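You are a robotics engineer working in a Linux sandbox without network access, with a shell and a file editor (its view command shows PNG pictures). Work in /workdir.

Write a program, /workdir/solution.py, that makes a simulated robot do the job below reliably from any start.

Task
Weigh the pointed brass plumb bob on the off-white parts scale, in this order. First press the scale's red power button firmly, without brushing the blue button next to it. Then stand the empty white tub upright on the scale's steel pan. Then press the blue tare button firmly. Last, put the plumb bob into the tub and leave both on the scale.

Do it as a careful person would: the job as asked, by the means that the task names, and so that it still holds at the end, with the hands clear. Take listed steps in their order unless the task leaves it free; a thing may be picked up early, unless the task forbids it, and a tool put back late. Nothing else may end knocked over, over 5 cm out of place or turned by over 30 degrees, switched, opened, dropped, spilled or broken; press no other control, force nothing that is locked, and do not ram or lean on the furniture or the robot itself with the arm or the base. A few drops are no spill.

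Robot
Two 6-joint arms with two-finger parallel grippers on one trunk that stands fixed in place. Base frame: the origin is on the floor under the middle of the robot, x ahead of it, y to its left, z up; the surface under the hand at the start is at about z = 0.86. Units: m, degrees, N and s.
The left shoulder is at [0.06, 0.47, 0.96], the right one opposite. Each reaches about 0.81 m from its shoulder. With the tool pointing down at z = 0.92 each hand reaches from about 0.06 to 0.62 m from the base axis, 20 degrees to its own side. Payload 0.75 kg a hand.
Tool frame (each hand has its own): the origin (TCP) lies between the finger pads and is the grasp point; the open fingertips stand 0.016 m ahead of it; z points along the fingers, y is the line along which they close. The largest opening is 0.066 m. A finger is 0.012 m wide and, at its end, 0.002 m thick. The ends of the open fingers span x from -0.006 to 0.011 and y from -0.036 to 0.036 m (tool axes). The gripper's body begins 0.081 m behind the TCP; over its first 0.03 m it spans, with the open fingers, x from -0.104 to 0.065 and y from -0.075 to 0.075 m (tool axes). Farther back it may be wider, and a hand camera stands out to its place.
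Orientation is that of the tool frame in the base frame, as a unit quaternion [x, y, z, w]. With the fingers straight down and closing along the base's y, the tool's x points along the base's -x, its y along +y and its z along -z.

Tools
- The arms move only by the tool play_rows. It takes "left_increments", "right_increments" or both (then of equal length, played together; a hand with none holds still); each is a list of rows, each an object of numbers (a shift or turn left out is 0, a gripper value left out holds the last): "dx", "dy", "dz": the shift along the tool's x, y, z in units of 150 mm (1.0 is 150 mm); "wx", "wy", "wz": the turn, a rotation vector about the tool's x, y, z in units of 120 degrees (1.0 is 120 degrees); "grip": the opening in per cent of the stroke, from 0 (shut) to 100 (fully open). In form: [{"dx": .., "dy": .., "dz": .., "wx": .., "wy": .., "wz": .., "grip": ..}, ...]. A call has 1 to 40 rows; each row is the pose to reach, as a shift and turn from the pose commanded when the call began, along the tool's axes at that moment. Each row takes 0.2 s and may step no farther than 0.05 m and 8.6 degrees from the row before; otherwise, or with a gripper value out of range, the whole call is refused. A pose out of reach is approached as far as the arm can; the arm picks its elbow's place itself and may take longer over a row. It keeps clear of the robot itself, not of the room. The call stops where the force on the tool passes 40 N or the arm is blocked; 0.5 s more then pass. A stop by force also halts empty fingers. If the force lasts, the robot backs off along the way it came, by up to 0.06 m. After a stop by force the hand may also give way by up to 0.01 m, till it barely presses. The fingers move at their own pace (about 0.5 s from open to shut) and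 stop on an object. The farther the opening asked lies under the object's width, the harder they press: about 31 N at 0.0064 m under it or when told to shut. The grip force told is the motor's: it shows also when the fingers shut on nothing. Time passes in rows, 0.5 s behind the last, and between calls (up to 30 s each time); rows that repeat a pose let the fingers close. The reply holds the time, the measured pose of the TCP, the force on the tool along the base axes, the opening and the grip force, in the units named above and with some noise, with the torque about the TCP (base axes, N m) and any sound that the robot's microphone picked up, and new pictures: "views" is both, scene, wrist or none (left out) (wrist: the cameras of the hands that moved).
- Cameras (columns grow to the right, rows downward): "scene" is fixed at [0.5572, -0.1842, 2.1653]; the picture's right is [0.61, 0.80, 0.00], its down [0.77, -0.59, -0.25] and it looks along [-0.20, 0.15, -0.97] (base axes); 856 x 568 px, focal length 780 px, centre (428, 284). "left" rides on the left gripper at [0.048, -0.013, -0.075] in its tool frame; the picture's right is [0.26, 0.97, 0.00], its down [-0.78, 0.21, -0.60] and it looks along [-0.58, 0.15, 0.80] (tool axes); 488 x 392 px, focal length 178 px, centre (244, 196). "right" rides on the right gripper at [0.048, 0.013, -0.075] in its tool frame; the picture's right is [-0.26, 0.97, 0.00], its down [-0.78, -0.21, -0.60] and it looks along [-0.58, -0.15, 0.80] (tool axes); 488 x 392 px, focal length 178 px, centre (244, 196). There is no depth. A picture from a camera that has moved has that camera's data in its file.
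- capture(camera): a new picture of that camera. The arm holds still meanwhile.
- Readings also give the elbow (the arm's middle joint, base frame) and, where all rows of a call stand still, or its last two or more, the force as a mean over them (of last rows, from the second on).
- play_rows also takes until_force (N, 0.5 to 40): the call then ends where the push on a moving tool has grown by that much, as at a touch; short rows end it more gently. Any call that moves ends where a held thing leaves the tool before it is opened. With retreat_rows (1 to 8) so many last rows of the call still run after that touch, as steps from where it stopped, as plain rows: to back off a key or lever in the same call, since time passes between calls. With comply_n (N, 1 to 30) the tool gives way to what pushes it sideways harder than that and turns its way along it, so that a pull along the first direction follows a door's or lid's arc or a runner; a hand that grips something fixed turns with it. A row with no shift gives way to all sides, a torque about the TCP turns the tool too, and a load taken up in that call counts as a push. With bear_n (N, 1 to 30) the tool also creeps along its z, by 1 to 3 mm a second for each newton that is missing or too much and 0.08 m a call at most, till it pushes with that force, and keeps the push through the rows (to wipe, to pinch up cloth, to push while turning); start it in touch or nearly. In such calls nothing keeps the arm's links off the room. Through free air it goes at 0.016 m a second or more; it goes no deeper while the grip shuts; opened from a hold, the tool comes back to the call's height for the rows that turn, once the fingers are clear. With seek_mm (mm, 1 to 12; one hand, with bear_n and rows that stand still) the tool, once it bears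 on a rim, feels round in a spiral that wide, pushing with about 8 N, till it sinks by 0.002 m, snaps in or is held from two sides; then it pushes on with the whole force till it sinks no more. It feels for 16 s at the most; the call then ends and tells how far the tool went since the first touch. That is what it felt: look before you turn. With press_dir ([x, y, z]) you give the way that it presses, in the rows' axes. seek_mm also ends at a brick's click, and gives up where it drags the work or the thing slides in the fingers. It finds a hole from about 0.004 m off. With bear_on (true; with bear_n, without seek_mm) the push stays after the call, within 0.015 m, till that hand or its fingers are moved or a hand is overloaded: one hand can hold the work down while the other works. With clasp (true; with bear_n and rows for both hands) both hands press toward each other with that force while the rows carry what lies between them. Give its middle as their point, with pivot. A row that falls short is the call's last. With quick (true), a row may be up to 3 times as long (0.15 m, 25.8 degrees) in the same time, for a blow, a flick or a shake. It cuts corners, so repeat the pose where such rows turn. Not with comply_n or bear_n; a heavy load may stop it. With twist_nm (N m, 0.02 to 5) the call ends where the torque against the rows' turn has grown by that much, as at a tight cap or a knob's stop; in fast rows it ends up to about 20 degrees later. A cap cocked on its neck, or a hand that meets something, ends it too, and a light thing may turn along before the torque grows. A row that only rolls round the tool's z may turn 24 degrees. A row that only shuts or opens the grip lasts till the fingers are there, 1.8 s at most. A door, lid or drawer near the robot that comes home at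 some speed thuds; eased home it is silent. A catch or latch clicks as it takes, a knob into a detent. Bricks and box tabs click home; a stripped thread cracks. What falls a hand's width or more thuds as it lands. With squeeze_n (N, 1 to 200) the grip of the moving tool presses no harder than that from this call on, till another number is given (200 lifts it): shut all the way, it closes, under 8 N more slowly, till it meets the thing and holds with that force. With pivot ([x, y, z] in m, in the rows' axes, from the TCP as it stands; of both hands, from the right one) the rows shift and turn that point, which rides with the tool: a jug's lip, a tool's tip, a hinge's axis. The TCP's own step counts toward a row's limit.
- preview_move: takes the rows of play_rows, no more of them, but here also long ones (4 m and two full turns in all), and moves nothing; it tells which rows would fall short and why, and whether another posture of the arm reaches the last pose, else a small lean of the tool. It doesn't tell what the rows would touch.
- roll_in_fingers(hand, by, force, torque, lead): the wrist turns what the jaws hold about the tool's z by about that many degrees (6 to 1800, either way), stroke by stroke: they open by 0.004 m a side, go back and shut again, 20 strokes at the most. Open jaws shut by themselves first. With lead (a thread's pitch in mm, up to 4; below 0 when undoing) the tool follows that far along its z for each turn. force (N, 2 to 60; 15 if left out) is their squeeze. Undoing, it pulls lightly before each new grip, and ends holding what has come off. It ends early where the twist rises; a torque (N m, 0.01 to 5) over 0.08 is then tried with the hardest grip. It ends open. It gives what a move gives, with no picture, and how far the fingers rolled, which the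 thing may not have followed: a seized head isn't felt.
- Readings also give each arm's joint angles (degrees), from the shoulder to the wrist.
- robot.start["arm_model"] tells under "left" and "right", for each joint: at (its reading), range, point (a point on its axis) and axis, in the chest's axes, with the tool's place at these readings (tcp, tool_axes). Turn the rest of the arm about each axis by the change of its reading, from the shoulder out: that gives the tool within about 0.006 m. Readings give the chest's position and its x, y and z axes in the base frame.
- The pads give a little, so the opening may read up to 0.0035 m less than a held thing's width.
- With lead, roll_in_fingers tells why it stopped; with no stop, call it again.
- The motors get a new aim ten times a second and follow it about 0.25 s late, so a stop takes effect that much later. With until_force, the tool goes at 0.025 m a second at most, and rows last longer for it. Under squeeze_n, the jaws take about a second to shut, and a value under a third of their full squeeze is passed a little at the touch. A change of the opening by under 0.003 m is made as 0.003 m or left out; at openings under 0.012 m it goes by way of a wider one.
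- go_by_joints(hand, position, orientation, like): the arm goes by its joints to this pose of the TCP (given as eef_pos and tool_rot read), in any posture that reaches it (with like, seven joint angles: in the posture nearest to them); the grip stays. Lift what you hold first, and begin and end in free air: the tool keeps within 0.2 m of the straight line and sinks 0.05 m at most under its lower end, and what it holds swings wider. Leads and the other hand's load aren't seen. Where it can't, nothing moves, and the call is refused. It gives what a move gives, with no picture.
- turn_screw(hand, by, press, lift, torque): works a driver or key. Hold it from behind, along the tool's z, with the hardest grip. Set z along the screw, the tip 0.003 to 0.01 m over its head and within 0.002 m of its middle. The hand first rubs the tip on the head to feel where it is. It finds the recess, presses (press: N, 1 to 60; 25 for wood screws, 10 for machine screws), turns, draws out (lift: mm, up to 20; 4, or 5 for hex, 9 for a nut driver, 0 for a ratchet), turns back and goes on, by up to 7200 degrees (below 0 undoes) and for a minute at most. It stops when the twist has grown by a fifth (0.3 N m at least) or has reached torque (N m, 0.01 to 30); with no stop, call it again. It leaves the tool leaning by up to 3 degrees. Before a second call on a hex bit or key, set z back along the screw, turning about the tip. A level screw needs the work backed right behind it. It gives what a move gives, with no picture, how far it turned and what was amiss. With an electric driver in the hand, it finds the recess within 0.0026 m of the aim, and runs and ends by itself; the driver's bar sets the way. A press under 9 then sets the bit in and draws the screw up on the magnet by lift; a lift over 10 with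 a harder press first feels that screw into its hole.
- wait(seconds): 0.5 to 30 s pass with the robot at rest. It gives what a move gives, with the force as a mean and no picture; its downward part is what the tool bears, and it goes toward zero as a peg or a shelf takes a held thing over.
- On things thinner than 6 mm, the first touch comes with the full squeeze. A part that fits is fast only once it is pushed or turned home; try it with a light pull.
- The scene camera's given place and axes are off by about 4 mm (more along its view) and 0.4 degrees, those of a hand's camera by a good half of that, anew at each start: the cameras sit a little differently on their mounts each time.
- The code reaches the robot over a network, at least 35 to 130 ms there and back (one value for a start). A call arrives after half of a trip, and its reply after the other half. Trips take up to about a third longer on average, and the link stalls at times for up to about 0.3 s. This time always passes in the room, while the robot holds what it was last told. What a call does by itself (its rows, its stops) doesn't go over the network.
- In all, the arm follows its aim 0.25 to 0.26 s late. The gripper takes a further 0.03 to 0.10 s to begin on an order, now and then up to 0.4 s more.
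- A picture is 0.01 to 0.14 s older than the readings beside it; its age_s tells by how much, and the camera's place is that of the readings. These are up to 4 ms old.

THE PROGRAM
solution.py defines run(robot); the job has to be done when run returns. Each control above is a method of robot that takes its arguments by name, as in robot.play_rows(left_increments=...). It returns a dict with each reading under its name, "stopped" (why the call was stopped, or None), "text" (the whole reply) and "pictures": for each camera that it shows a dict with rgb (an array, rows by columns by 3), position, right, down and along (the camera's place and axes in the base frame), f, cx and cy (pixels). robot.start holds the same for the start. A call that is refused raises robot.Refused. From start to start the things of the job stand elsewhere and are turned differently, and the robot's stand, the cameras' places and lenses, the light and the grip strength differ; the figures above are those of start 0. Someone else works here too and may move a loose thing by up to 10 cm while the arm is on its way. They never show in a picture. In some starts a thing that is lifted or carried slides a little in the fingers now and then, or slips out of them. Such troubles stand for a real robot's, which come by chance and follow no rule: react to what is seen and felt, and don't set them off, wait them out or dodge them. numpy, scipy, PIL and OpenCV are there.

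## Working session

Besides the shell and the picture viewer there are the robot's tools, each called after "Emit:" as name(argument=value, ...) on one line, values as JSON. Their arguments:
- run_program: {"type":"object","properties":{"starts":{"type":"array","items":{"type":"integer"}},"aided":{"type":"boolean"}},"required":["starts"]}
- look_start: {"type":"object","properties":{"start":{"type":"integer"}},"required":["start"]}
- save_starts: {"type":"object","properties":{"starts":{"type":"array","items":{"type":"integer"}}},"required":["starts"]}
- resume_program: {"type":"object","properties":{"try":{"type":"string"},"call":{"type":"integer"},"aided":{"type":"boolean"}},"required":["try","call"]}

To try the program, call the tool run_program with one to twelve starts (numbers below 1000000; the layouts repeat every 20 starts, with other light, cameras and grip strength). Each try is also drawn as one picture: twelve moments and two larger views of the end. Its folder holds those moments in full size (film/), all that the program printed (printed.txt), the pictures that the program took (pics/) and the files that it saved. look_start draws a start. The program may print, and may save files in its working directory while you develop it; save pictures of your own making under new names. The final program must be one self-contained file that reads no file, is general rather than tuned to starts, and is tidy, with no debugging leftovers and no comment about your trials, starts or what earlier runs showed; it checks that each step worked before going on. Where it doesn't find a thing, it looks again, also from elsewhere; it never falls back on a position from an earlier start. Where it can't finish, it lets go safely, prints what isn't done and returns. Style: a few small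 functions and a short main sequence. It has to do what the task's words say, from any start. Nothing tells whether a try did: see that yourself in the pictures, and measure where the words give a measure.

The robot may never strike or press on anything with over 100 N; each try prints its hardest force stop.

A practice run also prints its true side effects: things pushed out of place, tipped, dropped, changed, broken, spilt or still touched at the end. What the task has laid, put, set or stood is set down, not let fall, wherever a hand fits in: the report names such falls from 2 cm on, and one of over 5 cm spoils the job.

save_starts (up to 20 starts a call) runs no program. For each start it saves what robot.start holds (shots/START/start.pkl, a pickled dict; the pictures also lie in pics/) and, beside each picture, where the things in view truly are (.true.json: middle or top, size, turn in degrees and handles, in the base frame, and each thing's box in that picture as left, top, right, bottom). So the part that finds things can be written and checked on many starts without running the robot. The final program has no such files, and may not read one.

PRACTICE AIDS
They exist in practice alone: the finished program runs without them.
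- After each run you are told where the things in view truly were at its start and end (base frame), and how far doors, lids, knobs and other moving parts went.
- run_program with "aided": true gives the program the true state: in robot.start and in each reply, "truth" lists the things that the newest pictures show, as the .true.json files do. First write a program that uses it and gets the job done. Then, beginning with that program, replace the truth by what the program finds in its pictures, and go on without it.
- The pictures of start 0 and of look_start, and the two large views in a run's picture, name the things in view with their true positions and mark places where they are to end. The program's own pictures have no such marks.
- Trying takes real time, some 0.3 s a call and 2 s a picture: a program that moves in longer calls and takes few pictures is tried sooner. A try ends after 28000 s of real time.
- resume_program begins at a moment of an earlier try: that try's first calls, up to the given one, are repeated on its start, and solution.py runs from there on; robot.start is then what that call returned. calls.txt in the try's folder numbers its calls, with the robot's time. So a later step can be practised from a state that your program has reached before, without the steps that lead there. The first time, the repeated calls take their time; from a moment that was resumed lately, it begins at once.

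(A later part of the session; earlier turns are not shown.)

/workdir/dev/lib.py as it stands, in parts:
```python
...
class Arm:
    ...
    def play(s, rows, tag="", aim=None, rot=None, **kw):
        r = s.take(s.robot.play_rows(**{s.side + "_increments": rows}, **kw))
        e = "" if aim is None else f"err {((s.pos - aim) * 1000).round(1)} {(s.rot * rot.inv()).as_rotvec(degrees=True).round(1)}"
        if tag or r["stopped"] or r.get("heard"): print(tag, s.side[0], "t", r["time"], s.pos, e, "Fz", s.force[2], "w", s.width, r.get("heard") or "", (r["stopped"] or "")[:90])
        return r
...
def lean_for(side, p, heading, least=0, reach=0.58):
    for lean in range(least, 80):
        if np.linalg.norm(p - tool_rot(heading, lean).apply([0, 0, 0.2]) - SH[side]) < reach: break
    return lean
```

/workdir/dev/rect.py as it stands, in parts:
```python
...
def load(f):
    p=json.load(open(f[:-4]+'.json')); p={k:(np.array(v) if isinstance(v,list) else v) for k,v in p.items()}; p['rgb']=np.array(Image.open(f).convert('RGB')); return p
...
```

View /workdir/pics/v.png

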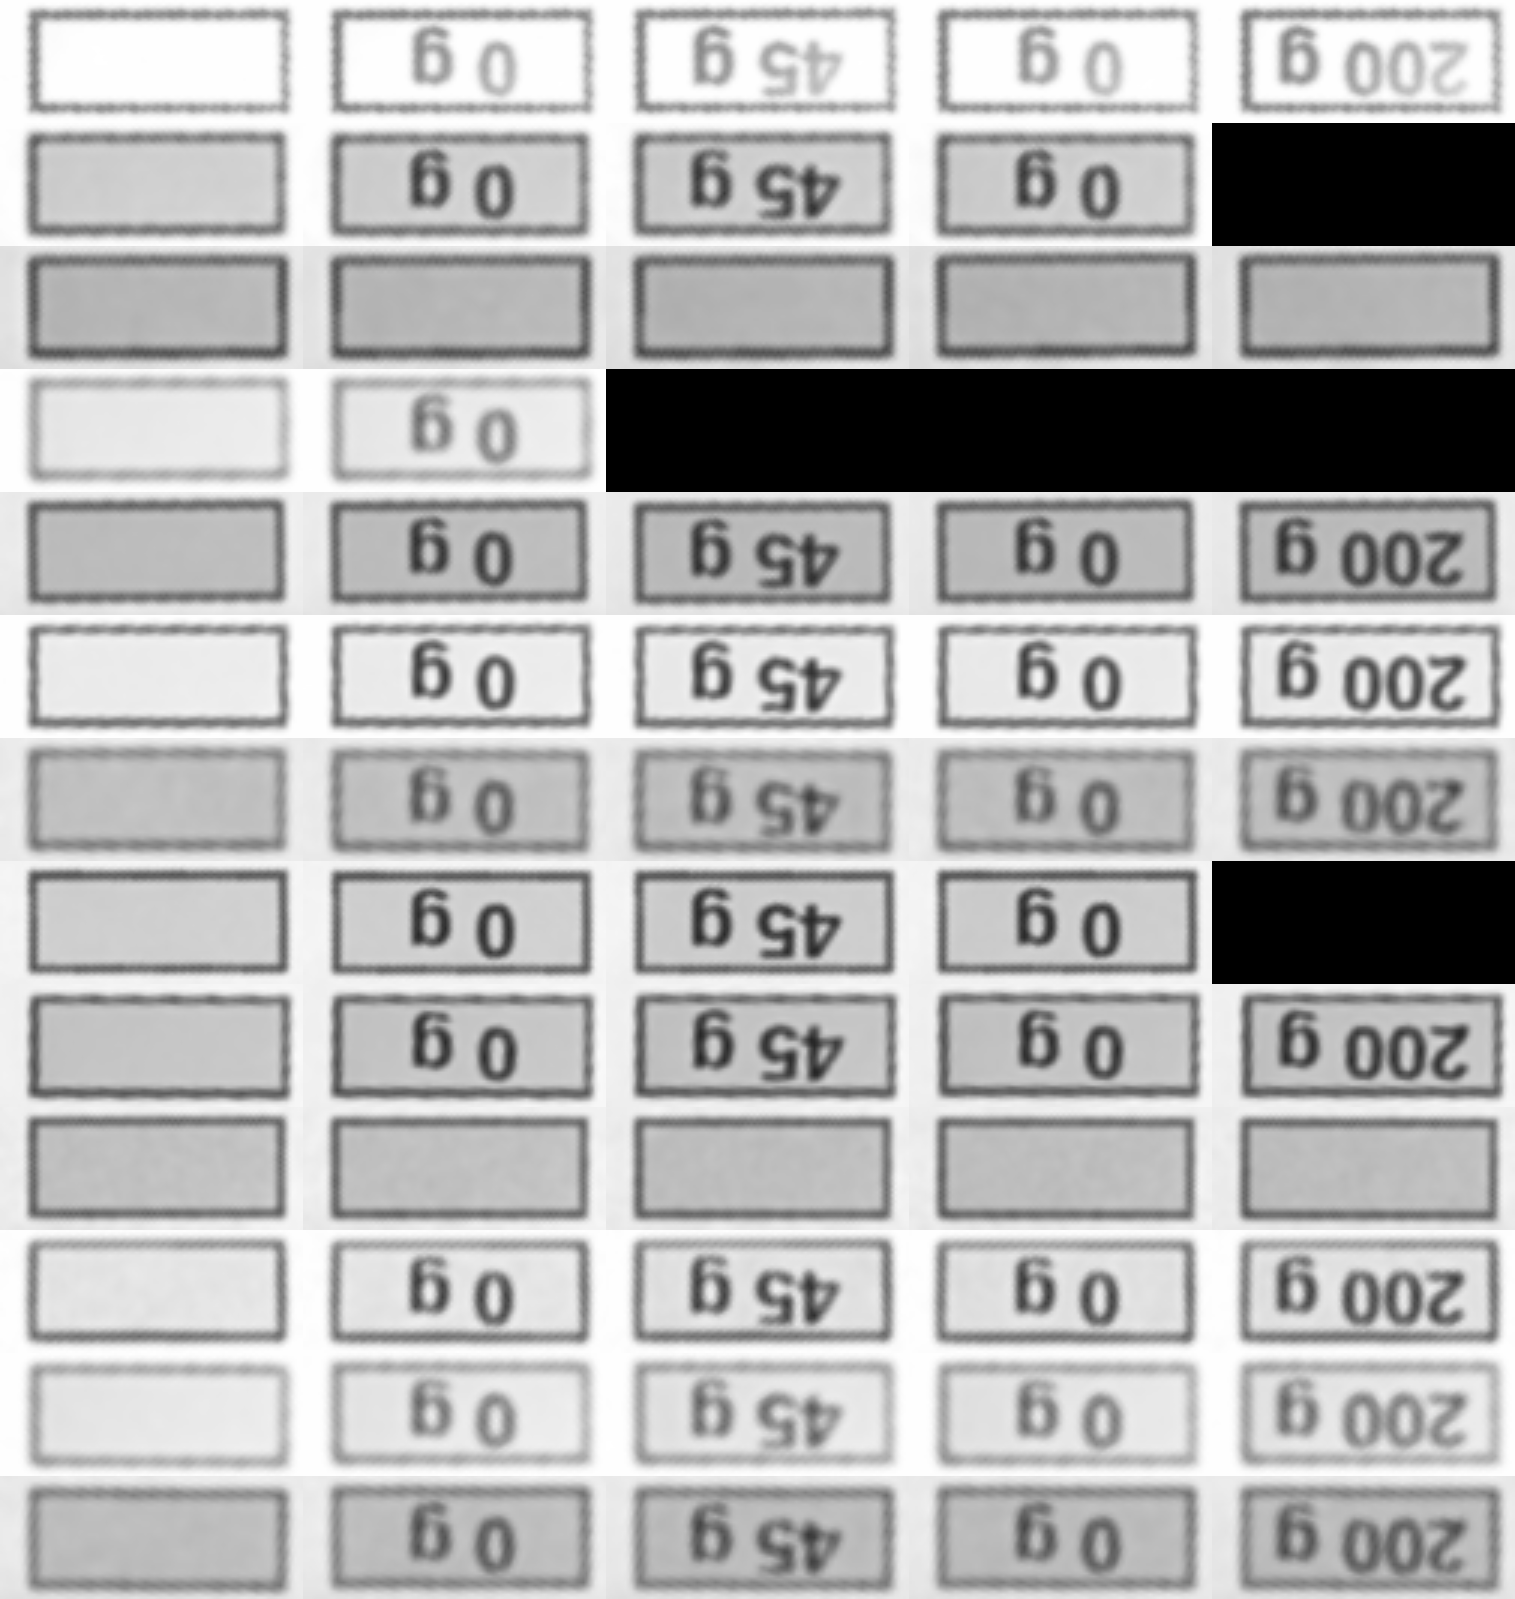

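```bash
cd /workdir; grep -h "^bear.*click" runs/00[56]*/out.txt | awk '{print $2,$0}' | cut -c1-70 | sort | awk '{printf "%s %s | ",$1,$8}'; echo; python3 - <<'E'
import numpy as np
exec(open('dev/lib.py').read())
for pan in [(.385,0),(.385,.05),(.385,.1),(.385,.15),(.435,0),(.435,.05),(.435,.1),(.485,.05),(.535,0)]:
    pan=np.r_[pan,.924]; o=[]
    for hp in range(0,50,15):
        off=np.array([np.sin(np.radians(hp)),-np.cos(np.radians(hp)),0])*.058
        lr=lean_for('right',pan+off+[0,0,.05],hp,0,.585)
        ll=min((lean_for('left',pan+[0,0,.024],h,0,.585),h) for h in (hp,hp-90))
        o.append(f'hp{hp}: R{lr} L{ll}')
    print(pan[:2],*o,sep='  ')
E
grep -h -A12 "side effects\|Side" runs/006_start9/*.txt | head -30; ls runs/006_start9
```

```text
l 0.9267] | l 0.9245] | l 0.9264] | l 0.9227] | l 0.9233] | l 0.9241] | l 0.9258] | l 0.9267] | r -0.0343 | r -0.0353 | r -0.0321 | r -0.0278 | r -0.0777 | r -0.0778 | r -0.0268 | r -0.0269 | r -0.0278 | r -0.0768 | r -0.028 | r -0.0277 | 
[0.385 0.   ]  hp0: R0 L(7, -90)  hp15: R0 L(6, -75)  hp30: R2 L(5, -60)  hp45: R6 L(6, -45)
[0.385 0.05 ]  hp0: R10 L(0, -90)  hp15: R12 L(0, -75)  hp30: R14 L(0, -60)  hp45: R17 L(0, -45)
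[0.385 0.1  ]  hp0: R33 L(0, -90)  hp15: R27 L(0, -75)  hp30: R26 L(0, -60)  hp45: R28 L(0, -45)
[0.385 0.15 ]  hp0: R70 L(0, -90)  hp15: R46 L(0, -75)  hp30: R41 L(0, -60)  hp45: R40 L(0, -45)
[0.435 0.   ]  hp0: R6 L(17, -90)  hp15: R9 L(15, -75)  hp30: R12 L(14, -60)  hp45: R15 L(14, -45)
[0.435 0.05 ]  hp0: R23 L(4, -90)  hp15: R21 L(3, -75)  hp30: R22 L(3, -60)  hp45: R25 L(3, -45)
[0.435 0.1  ]  hp0: R45 L(0, -90)  hp15: R36 L(0, -75)  hp30: R34 L(0, -60)  hp45: R36 L(0, -45)
[0.485 0.05 ]  hp0: R35 L(18, -90)  hp15: R31 L(15, -75)  hp30: R32 L(13, -60)  hp45: R34 L(13, -45)
[0.535 0.   ]  hp0: R32 L(49, -90)  hp15: R30 L(38, -75)  hp30: R31 L(34, -60)  hp45: R35 L(32, -45)
calls.txt
film
film.png
log.pkl
out.txt
pics
printed.txt
solution.py
```

```bash
cd /workdir; python3 - <<'E'
import pickle
s=pickle.load(open('shots/0/start.pkl','rb'))
print(s.keys())
print(s['arm_model']['left'])
E
cat dev/test_tub2.py; head -30 runs/006_start2/calls.txt | cut -c1-200; cat runs/006_start6/out.txt | cut -c1-260
```

```text
dict_keys(['stopped', 'text', 'time', 'left_eef_pos', 'left_tool_rot', 'left_force', 'left_moment', 'left_width', 'left_finger_force', 'left_joint angles', 'left_elbow', 'right_eef_pos', 'right_tool_rot', 'right_force', 'right_moment', 'right_width', 'right_finger_force', 'right_joint angles', 'right_elbow', 'chest position', 'chest axes', 'pictures', 'arm_model'])
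{'at': [60.59, 20.52, 0.0, 52.97, 0.01, 107.3, 60.53], 'range': [[-175.0, 175.0], [-104.0, 70.0], [0.0, 0.0], [2.0, 178.0], [-175.0, 175.0], [-105.0, 126.0], [-175.0, 175.0]], 'point': [[0.06, 0.47, -0.048], [0.06, 0.47, 0.0], [0.06, 0.47, 0.0], [0.139, 0.3298, 0.2601], [0.2332, 0.1628, 0.3169], [0.2802, 0.0792, 0.3454], [0.2795, 0.0805, 0.2406]], 'axis': [[0.0, 0.0, -1.0], [0.8712, 0.491, 0.0], [0.0, 0.0, 0.0], [0.8712, 0.491, 0.0], [-0.4708, 0.8352, -0.2842], [0.8712, 0.491, -0.0002], [0.0069, -0.0119, 0.9999]], 'slides': [False, False, False, False, False, False, False], 'tcp': [0.2789, 0.0816, 0.1456], 'tool_axes': [[-1.0, 0.0003, 0.0061], [0.0004, 0.9999, 0.0119], [-0.0061, 0.0119, -0.9999]]}
import sys,pickle,glob,time,json; sys.path.insert(0,'dev')
from vision import *
np.set_printoptions(precision=1,suppress=True,linewidth=160)
rng=np.random.default_rng(1)
def scene(pic,z):
    P=rng.uniform([.15,-.6,z,0,0,0],[.7,.6,z,90,0,0],(100000,6))
    r,g,b=log_colours(pic); pale=((abs(r-b)<0.27)&(g>4.6)).astype(np.float32)
    ok=lookup(cv2.blur(pale,(25,25)),project(pic,P[:,:3]).reshape(100,-1,2)).ravel()>0.6
    return fit_tub(pic,P[ok][:30000],np.array([.012,.012,.006,6,1,1])),ok.sum()
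for d in sorted(glob.glob('runs/00[56]*')):
    line=d[-7:]
    for r in pickle.load(open(d+'/log.pkl','rb')):
        if r['tag'] in ('scene_start','scene_tub'):
            t=r['truth']['weighing tub']; g=np.r_[np.array(t['centre'])+[0,0,.03],t['yaw'],0,0]
            t0=time.time(); (b,q),n=scene(r['pic'],g[2]); e=b-g; e[3]=(e[3]+45)%90-45
            (b2,q2),n=scene(r['pic'],0.92+0.984-g[2])
            line+=f" {(e*[1000,1000,1000,1,1,1])[:4]} {q[0]:.2f} other {q2[0]:.2f} {np.linalg.norm((b2-g)[:2]):.2f} {time.time()-t0:.1f}s"
        if r['tag'] in ('tub140','overtub'):
            t=r['truth']['weighing tub']; g=np.r_[np.array(t['centre'])+[0,0,.03],t['yaw'],0,0]
            slack=np.array([.012,.012,.006,4,3,3]); line+=' |'
            for k in (0,0.05,0.09):
                a=rng.uniform(0,7); g2=g+np.r_[np.cos(a)*k,np.sin(a)*k,0,0,0,0]
                b,q=fit_tub(r['pic'],g2+rng.normal(size=(8000,6))*slack,slack)
                line+=f" {np.linalg.norm((b-g)[:3])*1000:.0f}:{q[0]:.2f}"
    print(line)
1 2.6 s play_rows
2 4.5 s play_rows
3 7.1 s play_rows
4 9.1 s play_rows
5 9.2 s capture
6 11.2 s play_rows
7 13.9 s play_rows
8 14.0 s capture
9 15.0 s play_rows
10 16.0 s play_rows
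11 16.1 s capture
12 19.7 s play_rows
13 21.0 s play_rows
14 23.8 s play_rows
15 25.8 s play_rows
16 25.9 s capture
17 27.9 s play_rows
18 30.2 s play_rows
19 30.3 s capture
20 31.5 s play_rows
21 31.6 s capture
22 32.6 s play_rows
23 33.5 s play_rows
24 34.3 s play_rows
25 37.2 s play_rows
26 38.8 s play_rows
27 43.0 s play_rows
28 43.7 s play_rows
29 44.5 s play_rows
30 44.6 s capture
bear r t 17.7 [ 0.2999 -0.0332  0.9196]  Fz 13.4 w 0.0  
-0.0
tub heading 11.0 27.619455680599827 place 0 lean 11
grip r t 33.7 [ 0.3951 -0.3603  0.9081]  Fz 4.1 w 0.0022  
weighing tub [0.425, 0.014, 0.969] -178.0 1 [0.938, 0.999] -0.0
bear r t 43.7 [ 0.4339 -0.0559  0.9702]  Fz 2.0 w 0.0022  
weighing tub [0.425, 0.015, 0.953] -178.0 1 [0.922, 0.984] 0.0014
grip r t 44.9 [ 0.433  -0.0568  0.9704]  Fz -4.9 w 0.0263  
bear r t 61.5 [ 0.2986 -0.0761  0.9198]  Fz 10.3 w 0.0  
-0.0
bob lean 20
grip l t 77.1 [0.2697 0.2673 0.8795]  Fz 5.9 w 0.0289  
 l t 79.2 [0.2675 0.269  0.9598] err [ -2.2   1.7 -74.7] [1.3 1.4 0. ] Fz 4.4 w 0.0  stopped in row 5 (left hand): the held thing left the tool; the commanded pose is now the 
plumb bob [0.253, 0.27, 0.885] -144.0 0 [0.86, 0.91] 0.0001
bear l t 87.8 [0.4243 0.0141 0.9433]  Fz 7.2 w 0.0  
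plumb bob [0.253, 0.27, 0.885] -144.0 0 [0.86, 0.91] 0.0005
grip l t 88.9 [0.4245 0.0138 0.9433]  Fz 6.5 w 0.0403  
```

```bash
cd /workdir; cat > dev/main.py <<'E'
"""Weigh the plumb bob: switch the scale on, stand the tub on its pan, tare, put the bob in.

The scene camera finds the things and reads the display; the hand cameras guide each approach.
Units are metres and degrees. A pose is [x, y, z, yaw, tilt about x, tilt about y].
"""
from collections import namedtuple
from itertools import product

import cv2
import numpy as np
from scipy.optimize import least_squares
from scipy.spatial.transform import Rotation as Rot

UP = np.array([0.0, 0.0, 1.0])
TABLE = 0.86
PANEL_Z, BUTTON_Z, PAN_Z = TABLE + 0.045, TABLE + 0.05, TABLE + 0.064
BENCH = np.array([[0.15, -0.6], [0.7, 0.6]])
BUTTON_RADIUS, BUTTON_GAP = 0.0075, 0.043
TUB_HALF, TUB_CORNER, TUB_HEIGHT, TUB_FLOOR = 0.0582, 0.0135, 0.06, 0.003
BOB_RADIUS, BOB_BARREL, BOB_HEIGHT = 0.015, 0.018, 0.05
TUB_SLACK = np.array([0.012, 0.012, 0.006, 4, 3, 3])

STROKE, WRIST_BACK, WRIST_REACH = 0.066, 0.2, 0.585
TIP = np.array([0.003, 0.0, 0.016])
TRAVEL_Z = TABLE + 0.22
HAND_OUTLINE = np.array([(x, y * k, z) for k in (-1, -0.5, 0, 0.5, 1) for xs, y, z in (
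    ((-0.006, 0.006), 0.027, 0.016), ((-0.012, 0.012), 0.038, -0.01), ((-0.029, 0.029), 0.051, -0.044),
    ((-0.029, 0.029), 0.077, -0.073), ((0.064,), 0.03, -0.072), ((-0.118, -0.065), 0.03, -0.095)) for x in xs])

STEPS = ("switch the scale on", "stand the tub on the pan", "tare the scale", "put the bob into the tub")
ROUNDS = 16

Box = namedtuple("Box", "top yaw half")
Scale = namedtuple("Scale", "red blue body pan digits")
Bob = namedtuple("Bob", "pose lying")
Grasp = namedtuple("Grasp", "point heading lean")
rng = np.random.default_rng(0)


class Trouble(Exception):
    """A step went wrong; the hands withdraw and the bench is looked at afresh."""


# Geometry

def towards(heading):
    return np.array([np.cos(np.radians(heading)), np.sin(np.radians(heading)), 0.0])


def heading_of(vector):
    return np.degrees(np.arctan2(vector[1], vector[0]))


def nearest_turn(angle, wanted, period):
    return wanted + (angle - wanted + period / 2) % period - period / 2


def apart(a, b):
    return np.linalg.norm(a[:2] - b[:2])


def tilt_of(pose):
    return Rot.from_rotvec(pose[..., 4:] @ np.eye(3)[:2], degrees=True)


def tool_rot(heading, lean):
    """Fingers down, leaning towards the heading and closing across it."""
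    return Rot.from_euler("ZY", [heading, 180 - lean], degrees=True)


def beside(box, points):
    """How far the points lie outside the box's footprint (negative inside)."""
    axes = np.array([towards(box.yaw), towards(box.yaw + 90)])
    return (abs((points - box.top) @ axes.T) - box.half).max(-1)


def tub_box(tub):
    return Box(tub[:3], tub[3], TUB_HALF)


def level_under(scale, points):
    return np.select([beside(scale.pan, points) < 0, beside(scale.body, points) < 0], [PAN_Z, PANEL_Z], TABLE)


# Pictures

def project(pic, points):
    offsets = points - pic["position"]
    depth = np.maximum(offsets @ pic["along"], 1e-3)
    return np.stack([pic["cx"] - 0.5 + pic["f"] * (offsets @ pic["right"]) / depth,
                     pic["cy"] - 0.5 + pic["f"] * (offsets @ pic["down"]) / depth], -1)


def on_level(pic, pixel, z):
    u, v = (pixel + 0.5 - [pic["cx"], pic["cy"]]) / pic["f"]
    ray = pic["along"] + u * pic["right"] + v * pic["down"]
    return pic["position"] + ray * (z - pic["position"][2]) / min(ray[2], -1e-3)


def pixels_across(pic, place, length):
    return pic["f"] * length / max((place - pic["position"]) @ pic["along"], 1e-3)


def lookup(image, pixels):
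    pixels = pixels.astype(np.float32)
    return cv2.remap(image, pixels[..., 0], pixels[..., 1], cv2.INTER_LINEAR)


def log_colours(pic):
    return cv2.split(np.log(cv2.GaussianBlur(pic["rgb"].astype(np.float32), (0, 0), 0.7) + 8))


def blobs(pic, mask, z, radius):
    """Patches of the mask that could be a thing of this radius on the bench, as (place, pixels)."""
    count, labels, stats, centres = cv2.connectedComponentsWithStats(mask.astype(np.uint8))
    for i in 1 + np.flatnonzero(stats[1:count, cv2.CC_STAT_AREA] > 12):
        place = on_level(pic, centres[i], z)
        fill = stats[i, cv2.CC_STAT_AREA] / (np.pi * pixels_across(pic, place, radius) ** 2)
        if 0.35 < fill < 3.5 and np.all((BENCH[0] < place[:2]) & (place[:2] < BENCH[1])):
            yield place, np.argwhere(labels == i)[:, ::-1]


# Finding the scale

def button_places(pic, colour):
    r, g, b = log_colours(pic)
    mask = (r - g - np.maximum(g - b, 0) > 0.22) & (r > 4) if colour == "red" else (b - r > 0.3) & (b > 4)
    return [place for place, _ in blobs(pic, mask, BUTTON_Z - 0.001, BUTTON_RADIUS)]


def shown_digits(pic, middle, yaw):
    """Number of digits on the display (0 when it is off), told by where the centred text ends."""
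    across, along = np.mgrid[-7:8, -34:35][..., None] / 1000
    shade = lookup(log_colours(pic)[0], project(pic, middle + across * towards(yaw) + along * towards(yaw + 90)))
    ink = (np.percentile(shade, 90) - shade).mean(0)
    if ink.max() < 0.15:
        return 0
    half_width = 34 - np.argmax(ink > 0.4 * ink.max())
    return max(1, round((half_width - 8) / 7))


def find_scale(pic):
    pairs = list(product(button_places(pic, "red"), button_places(pic, "blue")))
    misfits = [abs(apart(*pair) / BUTTON_GAP - 1) for pair in pairs]
    if min(misfits, default=1) > 0.2:
        return None
    red, blue = pairs[np.argmin(misfits)]
    yaw = heading_of(red - blue) - 90

    def place(ahead, left, z):
        return red + ahead * towards(yaw) + left * towards(yaw + 90) + (z - red[2]) * UP

    return Scale(red, blue, Box(place(0.1, 0.035, PANEL_Z), yaw, (0.14, 0.11)),
                 Box(place(0.135, 0.035, PAN_Z), yaw, (0.095, 0.1)),
                 shown_digits(pic, place(-0.008, 0.079, PANEL_Z), yaw))


# Finding the tub

def rim_points(poses):
    straight = TUB_HALF - TUB_CORNER
    quarter = np.r_[TUB_HALF + 1j * straight * np.linspace(-1, 1, 10),
                    straight * (1 + 1j) + TUB_CORNER * np.exp(1j * np.radians([30, 60]))]
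    ring = np.concatenate([quarter * 1j ** k for k in range(4)])
    turns = (tilt_of(poses) * Rot.from_rotvec(poses[:, 3:4] * UP, degrees=True)).as_matrix()
    return poses[:, None, :3] + np.c_[ring.real, ring.imag, 0 * ring.real] @ turns.transpose(0, 2, 1)


def paleness(pic):
    r, g, b = log_colours(pic)
    return (np.clip((0.32 - abs(r - b)) / 0.1, 0, 1) * (g > 4.2)).astype(np.float32)


def pale_lines(pic):
    """For eight directions, how much each pixel looks like a thin pale line such as the tub's rim."""
    _, g, b = log_colours(pic)
    grey, pale = (g + b) / 2, paleness(pic)
    grid = np.dstack(np.meshgrid(np.arange(grey.shape[1]), np.arange(grey.shape[0])))
    glare = 0.05 * (grey > np.log(256))
    maps = []
    for angle in np.arange(8) * 22.5:
        line = sum(lookup(grey, grid + k * towards(angle)[:2]) for k in (-3, -1.5, 0, 1.5, 3)) / 5
        ridge = 0
        for width in (2, 4, 7) if pic["position"][2] < TABLE + 0.6 else (2,):
            drops = [line - lookup(line, grid + k * towards(angle + 90)[:2]) for k in (width, -width)]
            ridge = np.maximum(ridge, np.minimum(np.maximum(*drops), np.minimum(*drops) + glare))
        maps.append((ridge / (ridge + 0.025) * pale).astype(np.float32))
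    return maps


def fit_rim(pic, poses):
    """Narrow a cloud of rim poses down, coarse to fine; returns the best and how well it matches."""
    lines, pale = pale_lines(pic), paleness(pic)
    unhidden = (log_colours(pic)[1] > 4).astype(np.float32)
    for coarse in np.repeat([8, 6, 4, 3, 2, 1.5, 1, 0.5], 2):
        blur = coarse * (0.7 if pic["position"][2] < TABLE + 0.6 else 0.35)
        kernel = np.ones((2 * int(blur) + 1,) * 2)
        stack = np.vstack([cv2.GaussianBlur(cv2.dilate(line, kernel), (0, 0), blur) for line in lines])
        pixels = project(pic, rim_points(poses))
        run_x, run_y = np.moveaxis(np.roll(pixels, -1, 1) - np.roll(pixels, 1, 1), -1, 0)
        way = np.round(np.arctan2(run_y, run_x) * 8 / np.pi) % 8
        seen = lookup(unhidden, pixels)
        hits = seen * lookup(stack, pixels + way[..., None] * [0, len(pale)]) + 0.25 * (1 - seen)
        inside = 0.25 * pixels.mean(1, keepdims=True) + 0.75 * pixels[:, ::3]
        match = hits.mean(1) - 0.5 * lookup(unhidden - pale, inside).mean(1)
        order = np.argsort(0.0005 * (poses[:, 4:] ** 2).sum(1) - match)[:150]
        best = poses[order]
        spread = TUB_SLACK * coarse * 0.03 * rng.uniform(0.2, 1.5, (2500, 1))
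        poses = np.r_[best, rng.choice(best, 2500) + rng.normal(size=spread.shape) * spread]
    return best[0], match[order[0]]


def find_tub(pic, scale):
    poses = rng.uniform([*BENCH[0], 0, 0, 0, 0], [*BENCH[1], 0, 90, 0, 0], (100000, 6))
    poses[:, 2] = level_under(scale, poses[:, :3]) + TUB_HEIGHT
    pale = lookup(cv2.blur(paleness(pic), (25, 25)), project(pic, poses[:, :3]).reshape(100, -1, 2)).ravel()
    tub, match = fit_rim(pic, poses[np.argsort(pale < 0.6, kind="stable")[:25000]])
    if match < 0.42:
        return None
    level = PAN_Z if tub[2] > PANEL_Z + TUB_HEIGHT - 0.01 else TABLE
    return np.r_[on_level(pic, project(pic, tub[:3]), level + TUB_HEIGHT), tub[3], 0, 0]


def refind_tub(pic, tub):
    tub, match = fit_rim(pic, tub + rng.normal(size=(8000, 6)) * TUB_SLACK)
    return tub if match > 0.38 else None


# Finding the bob

def bob_points(pose, lying):
    """Outline points of the bob, whose pose is that of the middle of its barrel."""
    ring = np.array([towards(angle) for angle in range(0, 360, 15)]) * BOB_RADIUS
    body = np.vstack([ring - UP * BOB_BARREL / 2, ring + UP * BOB_BARREL / 2, UP * (BOB_HEIGHT - BOB_BARREL / 2)])
    turn = tilt_of(pose) * Rot.from_euler("ZY", [pose[3], 90 * lying], degrees=True)
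    return pose[:3] + turn.apply(body)


def fit_bob(pic, brass, patch, guess, lying):
    """Fit the bob's silhouette to a patch; returns a merit (edge contrast less misfit) and the bob."""
    ways = np.array([towards(angle)[:2] for angle in range(0, 360, 18)]).T
    extent = (patch @ ways).max(0) + 0.3
    tolerance = 0.5 + 0.02 * pixels_across(pic, guess[:3], BOB_RADIUS)

    def misfit(pose):
        outline = (project(pic, bob_points(pose, lying)) @ ways).max(0)
        return np.r_[(outline - extent) / tolerance, (pose - guess)[2:] / [0.003, 1000, 3, 3]]

    fit = least_squares(misfit, guess, x_scale=[0.01, 0.01, 0.01, 30, 10, 10], loss="soft_l1", max_nfev=15)
    corners = project(pic, bob_points(fit.x, lying))
    edge = corners[(corners @ ways).argmax(0)]
    inner, outer = lookup(brass, np.array([edge - 2 * ways.T, edge + 2 * ways.T]))
    contrast = min(np.percentile(inner - outer, 35), 0.5)
    return contrast - 0.02 * fit.cost - 0.05 * lying, Bob(fit.x, lying)


def find_bob(pic, scale, near=None):
    r, g, b = log_colours(pic)
    brass = (g - b) * (r > g)
    fits = [(0.1, None)]
    for limit in (0.35, 0.45, 0.55, 0.65):
        mask = cv2.morphologyEx((brass > limit).astype(np.uint8), cv2.MORPH_OPEN, np.ones((3, 3)))
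        for level in (TABLE, PAN_Z):
            for place, patch in blobs(pic, mask, level + 0.02, BOB_RADIUS):
                if (level_under(scale, place) > TABLE) != (level > TABLE):
                    continue
                if near is None or apart(place, near) < 0.06:
                    for lying, yaw in ((False, 0), (True, 0), (True, 120), (True, 240)):
                        z = level_under(scale, place) + (BOB_RADIUS if lying else BOB_BARREL / 2)
                        fits.append(fit_bob(pic, brass, patch, np.r_[place[:2], z, yaw, 0, 0], lying))
    return max(fits, key=lambda fit: fit[0])[1]


# Moving

class Arm:
    """One arm, steered by its fingertips."""

    def __init__(self, robot, side):
        self.robot, self.side = robot, side
        start = robot.start
        self.shoulder = start["chest position"] + np.array(start["arm_model"][side]["point"][1])
        self.outward = np.sign(self.shoulder[1])
        self.parked = False
        self.taken_from = None
        self.bias = np.zeros(3)
        self.note(start)

    def note(self, reply):
        self.rot = Rot.from_quat(reply[self.side + "_tool_rot"])
        self.tip = reply[self.side + "_eef_pos"] + self.rot.apply(TIP)
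        self.width = reply[self.side + "_width"]

    def play(self, rows, **options):
        self.parked = False
        reply = self.robot.play_rows(**{self.side + "_increments": rows}, **options)
        self.note(reply)
        if reply["stopped"]:
            raise Trouble(reply["stopped"])
        return reply

    def lean_for(self, point, heading, least=0):
        """The smallest lean with which the fingertips reach the point."""
        for lean in range(least, 60):
            wrist = point - tool_rot(heading, lean).apply(TIP + WRIST_BACK * UP)
            if np.linalg.norm(wrist - self.shoulder) < WRIST_REACH:
                return lean
        return 60

    def go(self, point, heading, lean, opening=None, step=0.03, within=None):
        """Move straight to the point; with `within`, correct until the arm has settled that near."""
        rot = tool_rot(heading, self.lean_for(point, heading, lean))
        grip = {} if opening is None else {"grip": 100 * opening / STROKE}
        for _ in range(6):
            shift = self.rot.inv().apply(point - rot.apply(TIP) - self.tip) + TIP
            turn = (self.rot.inv() * rot).as_rotvec(degrees=True)
            count = int(max(np.linalg.norm(shift) / step, np.linalg.norm(turn) / 7)) + 1
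            rows = np.linspace(0, np.r_[shift / 0.15, turn / 120], count + 1)[1:].tolist()
            self.play([dict(zip(("dx", "dy", "dz", "wx", "wy", "wz"), row), **grip) for row in rows])
            if within is None or np.linalg.norm(point - self.tip) < within:
                return
        if np.linalg.norm(point - self.tip) > within + 0.008:
            raise Trouble(f"the {self.side} hand does not get where it should")

    def rise(self, z):
        """Go straight up to this height, keeping the hand's heading and lean."""
        if self.tip[2] < z - 0.01:
            heading = heading_of(self.rot.apply([0, 1, 0])) - 90
            lean = round(np.degrees(np.arcsin(self.rot.apply(UP) @ towards(heading))))
            self.go(np.r_[self.tip[:2], z], heading, lean, step=0.02, within=0.015)

    def bear(self, force, rows=12):
        """Sink straight down until the hand presses with this force."""
        return self.play([{}] * rows, bear_n=force, press_dir=self.rot.inv().apply(-UP).tolist())

    def look(self):
        return self.robot.capture(camera=self.side)["pictures"][self.side]

    def ready(self, opening=None):
        self.go(np.array([0.32, self.shoulder[1], TRAVEL_Z]), 0, 0, opening, step=0.04)

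    def park(self):
        """Put back whatever is still held, then leave the scene camera's view."""
        if self.parked:
            return
        if self.taken_from and self.width > 0.001:
            self.rise(PAN_Z + TUB_HEIGHT + 0.035)
            self.lower(self.taken_from)
            self.release()
        self.taken_from = None
        self.rise(TRAVEL_Z - 0.03)
        self.ready()
        self.go(np.array([0.25, self.shoulder[1] + 0.19 * self.outward, TRAVEL_Z]), 45 * self.outward, 0, step=0.04)
        self.parked = True

    def take(self, grasp, widths, squeeze):
        self.go(*grasp, step=0.015, within=0.003)
        self.play([{"grip": 0}], squeeze_n=squeeze)
        self.taken_from = grasp._replace(point=self.tip)
        if not widths[0] < self.width < widths[1]:
            self.release()
            raise Trouble("the fingers did not get a proper hold")

    def lower(self, grasp):
        """Bring the load over its place and sink until it stands; returns how far too high it stands."""
        point, heading, lean = grasp
        self.go(np.r_[point[:2], max(self.tip[2], point[2] + 0.035)], heading, lean, step=0.02, within=0.008)
        self.go(point + 0.017 * UP, heading, lean, step=0.015, within=0.005)
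        for _ in range(3):
            before = self.tip[2]
            self.bear(2)
            if before - self.tip[2] < 0.002:
                break
        return self.tip[2] - point[2]

    def release(self):
        opening = np.clip(self.width + 0.011, 0.026, STROKE)
        self.taken_from = None
        self.play([{"grip": 100 * opening / STROKE}])


def close_in(arm, pose, grasp_for, refind, distances):
    """Approach along the fingers, correcting by the hand camera until two looks agree."""
    allowed = 0.045
    for distance in distances + distances[-1:] * 2:
        point, heading, lean = grasp_for(pose)
        arm.go(point - distance * tool_rot(heading, lean).apply(UP), heading, lean, within=0.01)
        seen = refind(arm.look(), pose)
        if seen is None or apart(seen, pose) > allowed:
            raise Trouble("the thing is not where it was seen")
        if distance == distances[-1] and apart(seen, pose) < 0.005:
            return seen
        pose, allowed = seen, 0.018
    raise Trouble("the looks at the thing do not agree")


def nearest_arm(arms, place):
    return min(arms, key=lambda arm: apart(arm.shoulder, place))


def search(arms, name, find):
    """Look for a thing with the scene camera, and failing that with the hand cameras over the bench."""
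    robot = arms[0].robot
    for _ in range(2):
        found = find(robot.capture(camera="scene")["pictures"]["scene"])
        if found is not None:
            return found
        robot.wait(seconds=1)
    for arm in arms:
        arm.ready(STROKE)
        for x, y in ((0.3, 0.4), (0.3, 0.15), (0.42, 0.25)):
            arm.go(np.array([x, y * arm.outward, TRAVEL_Z]), 0, 0, step=0.04)
            found = find(arm.look())
            if found is not None:
                break
        arm.park()
        if found is not None:
            return found
    raise Trouble(f"the {name} is nowhere to be seen")


# The steps

def press(arm, place, colour):
    """Press a button with the shut fingertips; returns whether it clicked."""
    heading = heading_of(place - arm.shoulder)
    lean = arm.lean_for(place + 0.02 * UP, heading, 12)

    def refind(pic, guess):
        return min(button_places(pic, colour), key=lambda seen: apart(seen, guess), default=None)

    arm.ready(0)
    button = close_in(arm, place, lambda point: Grasp(point, heading, lean), refind, [0.11, 0.06, 0.035])
    arm.bias = button - place
    arm.go(button + 0.018 * UP, heading, lean, step=0.015, within=0.003)
    return any("click" in str(arm.bear(force, 15).get("heard")) for force in (12, 25))


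def wall_grasp(arm, tub, heading, lean):
    """Grasp of the tub's outer side wall, with the fingers' plane nearest to the heading."""
    heading = nearest_turn(tub[3], heading, 90)
    pinch = tub[:3] + tilt_of(tub).apply(TUB_HALF * towards(heading + 90 * arm.outward) - 0.012 * UP)
    point = pinch + 0.012 * tool_rot(heading, lean).apply(UP)
    return Grasp(point, heading, arm.lean_for(point, heading, lean))


def inside_grasp(arm, tub, lean):
    """Where the fingertips end when the bob stands in the tub, the hand square to its walls."""
    heading = nearest_turn(tub[3], heading_of(tub[:3] - arm.shoulder), 90)
    point = tub[:3] + tilt_of(tub).apply((TUB_FLOOR + 0.005 - TUB_HEIGHT) * UP)
    lean = arm.lean_for(point, heading, lean)
    return Grasp(point + 0.018 * np.sin(np.radians(lean)) * towards(heading), heading, lean)


def tub_goal(arm, other, scale):
    """Grasp for standing the tub in the middle of the pan, turned so that both arms reach it well."""
    def grasps(turn):
        tub = np.r_[scale.pan.top + arm.bias + TUB_HEIGHT * UP, scale.pan.yaw - turn * arm.outward, 0, 0]
        return wall_grasp(arm, tub, -turn * arm.outward, 10), inside_grasp(other, tub, 10)

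    turn = min(range(0, 45, 5), key=lambda turn: grasps(turn)[0].lean + 2 * grasps(turn)[1].lean + 0.3 * turn)
    return grasps(turn)[0]


def move_tub(arm, other, tub, scale):
    level = tub[2] - TUB_HEIGHT
    goal = tub_goal(arm, other, scale)
    heading = nearest_turn(tub[3], heading_of(tub[:3] - arm.shoulder) + 10 * arm.outward, 90)

    def grasp_for(pose):
        return wall_grasp(arm, pose, heading, goal.lean)

    arm.ready(0.042)
    arm.take(grasp_for(close_in(arm, tub, grasp_for, refind_tub, [0.14, 0.08, 0.045])), (0.001, 0.008), 20)
    goal.point[2] = arm.tip[2] + PAN_Z - level
    arm.rise(goal.point[2] + 0.04)
    arm.lower(goal)
    arm.release()


def barrel_grasp(pose, heading, lean):
    return Grasp(pose[:3] + 0.007 * tool_rot(heading, lean).apply(UP) + 0.003 * UP, heading, lean)


def clearest_way(arm, bob, boxes, least_lean):
    """Heading and lean for taking the bob that keep the hand away from the scale and the tub."""
    radial = heading_of(bob.pose[:3] - arm.shoulder)
    headings = [nearest_turn(bob.pose[3], radial, 180)] if bob.lying else radial + np.arange(-60, 61, 10)
    ways = [(heading, arm.lean_for(bob.pose[:3], heading, least_lean + extra))
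            for heading, extra in product(headings, (0, 8, 16))]

    def cost(way):
        hand = barrel_grasp(bob.pose, *way).point + tool_rot(*way).apply(HAND_OUTLINE - TIP)
        gaps = [np.maximum(beside(box, hand), hand[:, 2] - box.top[2]).min() for box in boxes]
        return 5000 * sum(max(0.015 - gap, 0) for gap in gaps) + way[1] + 0.1 * abs(way[0])

    return min(ways, key=cost)


def move_bob(arm, bob, tub, scale):
    level = level_under(scale, bob.pose[:3])
    heading, lean = clearest_way(arm, bob, (scale.body, scale.pan, tub_box(tub)), inside_grasp(arm, tub, 10).lean)

    def grasp_for(pose):
        if bob.lying:
            return barrel_grasp(pose - [0, 0, 0.006, 0, 0, 0], nearest_turn(pose[3], heading, 180), lean)
        return barrel_grasp(pose, heading, lean)

    def refind(pic, pose):
        seen = find_bob(pic, scale, pose)
        return seen.pose if seen and seen.lying == bob.lying else None

    def hover_for(pose):
        point, heading, tilt = inside_grasp(arm, pose, lean)
        return Grasp(point + (TUB_HEIGHT + 0.025) * UP, heading, tilt)

    arm.ready(0.05)
    arm.take(grasp_for(close_in(arm, bob.pose, grasp_for, refind, [0.13, 0.06, 0.025])), (0.025, 0.033), 200)
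    standing_z = arm.tip[2] - level + PAN_Z + TUB_FLOOR
    arm.rise(tub[2] + 0.04)
    goal = inside_grasp(arm, close_in(arm, tub, hover_for, refind_tub, [0.025, 0.015]), lean)
    goal.point[2] = standing_z
    if arm.lower(goal) > 0.015:
        raise Trouble("the hand met something before the bob stood in the tub")
    arm.release()


class Job:
    """Looks at the bench and does the first step that is still open."""

    def __init__(self, robot):
        self.arms = Arm(robot, "left"), Arm(robot, "right")
        self.open_step = 0
        self.tare_pressed = False

    def advance(self):
        left, right = self.arms
        scale = search(self.arms, "scale", find_scale)
        if scale.digits == 0:
            self.open_step, self.tare_pressed = 0, False
            return press(right, scale.red, "red")
        self.open_step = max(self.open_step, 1)
        tub = search(self.arms, "tub", lambda pic: find_tub(pic, scale))
        if apart(tub, scale.pan.top) > (0.045 if self.tare_pressed else 0.025):
            self.open_step, self.tare_pressed = 1, False
            arm = nearest_arm(self.arms, tub) if tub[2] < PAN_Z + 0.03 else right
            return move_tub(arm, left if arm is right else right, tub, scale)
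        if not self.tare_pressed or (self.open_step == 2 and scale.digits != 1):
            self.open_step = 2
            self.tare_pressed = press(right, scale.blue, "blue")
            return
        self.open_step = 3
        if scale.digits >= 3:
            bob = find_bob(left.robot.capture(camera="scene")["pictures"]["scene"], scale)
            if bob is None or beside(tub_box(tub), bob.pose[:3]) < 0:
                self.open_step = 4
                return
        bob = search(self.arms, "bob", lambda pic: find_bob(pic, scale))
        move_bob(nearest_arm(self.arms, bob.pose), bob, tub, scale)


def run(robot):
    job = Job(robot)
    for rounds_left in range(ROUNDS, -1, -1):
        try:
            for arm in job.arms:
                arm.park()
            if rounds_left:
                job.advance()
        except (Trouble, robot.Refused) as trouble:
            print(f"Looking again: {trouble}")
        if job.open_step == len(STEPS):
            print("Done: the bob is in the tub on the tared scale.")
            return
    print("Not done: " + "; ".join(STEPS[job.open_step:]) + ".")
E
cat > dev/test_all.py <<'E'
import sys,pickle,glob,time,json; sys.path.insert(0,'dev')
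import main as M, numpy as np
np.set_printoptions(precision=1,suppress=True,linewidth=160)
last={}
f0=M.fit_rim
def fr(p,x):
    r=f0(p,x); last['m']=r[1]; return r
M.fit_rim=fr
b0=M.fit_bob
def fb(*a):
    r=b0(*a); last.setdefault('b',[]).append(r); return r
M.fit_bob=fb
def bobrep(pic,sc,T,near=None):
    last['b']=[]; b=M.find_bob(pic,sc,near); c=np.array(T['plumb bob']['centre'])-[0,0,.016]
    good=[f for f in last['b'] if M.apart(f[1].pose,c)<.04]; bad=[f[0] for f in last['b'] if M.apart(f[1].pose,c)>=.04]
    return f"bob {None if b is None else (b.pose[:3]-c)*1000} U{max([f[0] for f in good if not f[1].lying],default=-9):.2f} L{max([f[0] for f in good if f[1].lying],default=-9):.2f} bad{max(bad,default=-9):.2f}"
if __name__=='__main__':
  for d in sorted(glob.glob('runs/00[56]*')):
    for r in pickle.load(open(d+'/log.pkl','rb')):
        T=r['truth']; pic=r['pic']
        if r['tag']=='scene_start': sc=M.find_scale(pic)
        if r['tag'] not in sys.argv[1:]: continue
        t0=time.time()
        if r['tag'].startswith('scene'):
            sc=M.find_scale(pic); tub=M.find_tub(pic,sc); e=sc.pan.top-T['scale']['top']
            print(d[-7:],r['tag'][6:],'dig',sc.digits,'pan',e[:2]*1000,'tub',None if tub is None else (tub[:3]-T['weighing tub']['centre']-[0,0,.03])*1000,'%.2f'%last['m'],bobrep(pic,sc,T),'%.1fs'%(time.time()-t0))
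        else: print(d[-7:],r['tag'],bobrep(pic,sc,T,np.array(T['plumb bob']['centre'])))
E
python3 dev/test_all.py scene_start scene_end; python3 dev/test_all.py bob130 bob20
```

```text
start16 start dig 0 pan [4.5 1.9] tub [ 5.7  1.1 -0. ] 0.83 bob [4.3 3.3 0.1] U0.32 L0.01 bad-0.30 1.4s
start16 end dig 3 pan [4.6 1.8] tub [5.6 2.2 1. ] 0.53 bob [ 6.   4.4 -4. ] U0.19 L-0.20 bad-0.73 1.4s
_start0 start dig 0 pan [ 4.4 -6.5] tub [ 4.2 -4.7 -0. ] 0.82 bob [ 4.6 -6.2 -0. ] U0.44 L0.03 bad-0.63 1.1s
start10 start dig 0 pan [-2.1 -0.3] tub [-0.9  1.  -0. ] 0.75 bob [-2.   1.3  0.1] U0.45 L-0.11 bad-1.44 1.0s
start10 end dig 0 pan [-1.9 -0.8] tub [-0.2  1.8  1. ] 0.80 bob [-2.8 -2.7 -5.1] U0.22 L-0.33 bad-1.36 0.9s
start13 start dig 0 pan [-3.8  4.9] tub [-3.7  4.  -0. ] 0.85 bob [-3.5  9.5 -0.8] U0.41 L0.16 bad-0.59 1.2s
start14 start dig 0 pan [3.3 4.4] tub [ 5.1  8.2 -0. ] 0.81 bob [ 1.5  4.8 -0.5] U0.42 L-0.03 bad-0.80 1.5s
start14 end dig 3 pan [3.3 4.7] tub [2.1 5.9 1. ] 0.88 bob [ 3.8  5.1 -3.8] U0.34 L-0.16 bad-1.01 1.4s
_start2 start dig 0 pan [ 5.4 -0.1] tub [ 7.3  0.1 -0. ] 0.76 bob [ 4.1  1.4 -0.6] U0.42 L0.04 bad-1.63 1.4s
_start2 end dig 3 pan [ 5.3 -0.1] tub None 0.31 bob [ 3.8  0.2 -4.6] U0.33 L-0.34 bad-2.49 1.3s
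_start3 start dig 0 pan [-15.1  -0.7] tub [-12.7   0.8  -0. ] 0.81 bob [-16.6  -1.6   0.2] U0.40 L0.01 bad-1.46 1.4s
_start3 end dig 3 pan [-15.1  -0.2] tub [-14.   -1.2   1. ] 0.81 bob [-17.   -0.5  -4.4] U0.25 L-0.50 bad-0.98 1.2s
_start4 start dig 0 pan [6.8 1.4] tub [ 7.1  1.4 -0. ] 0.80 bob [ 8.9  3.3 -0.4] U0.46 L0.12 bad-0.63 1.7s
_start5 start dig 0 pan [-3.3  6.5] tub [-0.6  4.7 -0. ] 0.82 bob [-4.2  8.6 -0.7] U0.43 L0.07 bad-0.54 1.1s
_start5 end dig 3 pan [-3.1  5.8] tub [-0.7  5.2  1. ] 0.79 bob [-3.1  6.8 -4.4] U0.21 L-0.28 bad-0.55 1.1s
_start6 start dig 0 pan [-6.6 -7.8] tub [-6.6 -6.1 -0. ] 0.84 bob [-6.8 -8.3 -0. ] U0.35 L-0.10 bad-0.69 1.3s
_start6 end dig 0 pan [-6.7 -6.9] tub [-6.7 -7.3  0. ] 0.85 bob [-6.8 -7.8 -0.5] U0.34 L-0.13 bad-0.70 1.3s
_start7 start dig 0 pan [-1.5  0.9] tub [ 1.9  1.6 -0. ] 0.67 bob [-3.4  1.  -0.5] U0.38 L-0.14 bad-1.38 1.2s
_start7 end dig 3 pan [-1.6  0.8] tub [-0.5  1.9  0. ] 0.76 bob None U0.10 L-0.61 bad-8.27 1.1s
_start8 start dig 0 pan [ 1.1 -3.4] tub [ 1.5 -5.  -0. ] 0.79 bob [ 2.7 -2.2 -0.2] U0.44 L0.09 bad-1.06 1.1s
_start8 end dig 3 pan [ 1.6 -4. ] tub [ 2.9 -2.9  1. ] 0.65 bob [ 2.7 -2.6 -4.3] U0.27 L-0.27 bad-0.68 1.0s
_start9 start dig 0 pan [-3.1  5.4] tub [-0.2  4.6 -0. ] 0.77 bob [-4.7  4.6  0.2] U0.42 L-0.07 bad-0.58 1.2s
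_start9 end dig 3 pan [-3.   4.9] tub [-2.2  4.9  1. ] 0.87 bob [-1.4  3.5 -4.6] U0.24 L-0.57 bad-0.51 1.0s
start16 bob130 bob [10.1  7.8 -2.8] U0.29 L-0.16 bad-1.54
start16 bob20 bob [ 3.2  1.6 -3.9] U0.27 L-0.33 bad-9.00
_start0 bob130 bob [ 3.   4.7 -2.4] U0.30 L-0.07 bad-1.50
start10 bob130 bob [-4.8 12.1 -3.3] U0.37 L-0.03 bad-9.00
start10 bob20 bob [-2.9  5.3 -2.5] U0.28 L-0.44 bad-9.00
start14 bob130 bob [ 0.8 -8.7 -1.2] U0.37 L0.09 bad-9.00
start14 bob20 bob [ 1.9 -0.5  1.6] U0.31 L-0.69 bad-9.00
_start2 bob130 bob [ 7.5  2.2 -1.4] U0.37 L-0.04 bad-9.00
_start2 bob20 bob [ 6.  -0.7  0. ] U0.31 L-0.29 bad-9.00
_start3 bob130 bob [ 0.7  5.7 -1.3] U0.34 L-0.14 bad-9.00
_start3 bob20 bob [ 0.8  1.6 -1.5] U0.29 L-0.31 bad-9.00
_start4 bob130 bob [13.1 -6.5 -1.9] U0.43 L0.08 bad-9.00
_start5 bob130 bob [6.5 4.9 0.4] U0.42 L0.01 bad-1.51
_start5 bob20 bob [ 3.5  0.5 -1.5] U0.29 L-0.46 bad-9.00
_start6 bob130 bob [-1.3  8.8 -2.4] U0.30 L-0.02 bad-1.03
_start6 bob20 bob [ 0.6  6.7 -1.1] U0.21 L-0.77 bad-9.00
_start7 bob130 bob [ 6.9  1.9 -1.4] U0.31 L-0.10 bad-1.58
_start7 bob20 bob [ 0.9 -0.7 -1. ] U0.31 L-0.24 bad-9.00
_start8 bob130 bob [-4.2  0.6 -2.7] U0.38 L0.07 bad-9.00
_start8 bob20 bob [-4.4  2.7  0.8] U0.26 L-0.11 bad-9.00
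_start9 bob130 bob [ 7.1 -0.7 -4.9] U0.34 L0.11 bad-9.00
_start9 bob20 bob [12.5  3.9 -7.9] U0.13 L-1.46 bad-9.00
```

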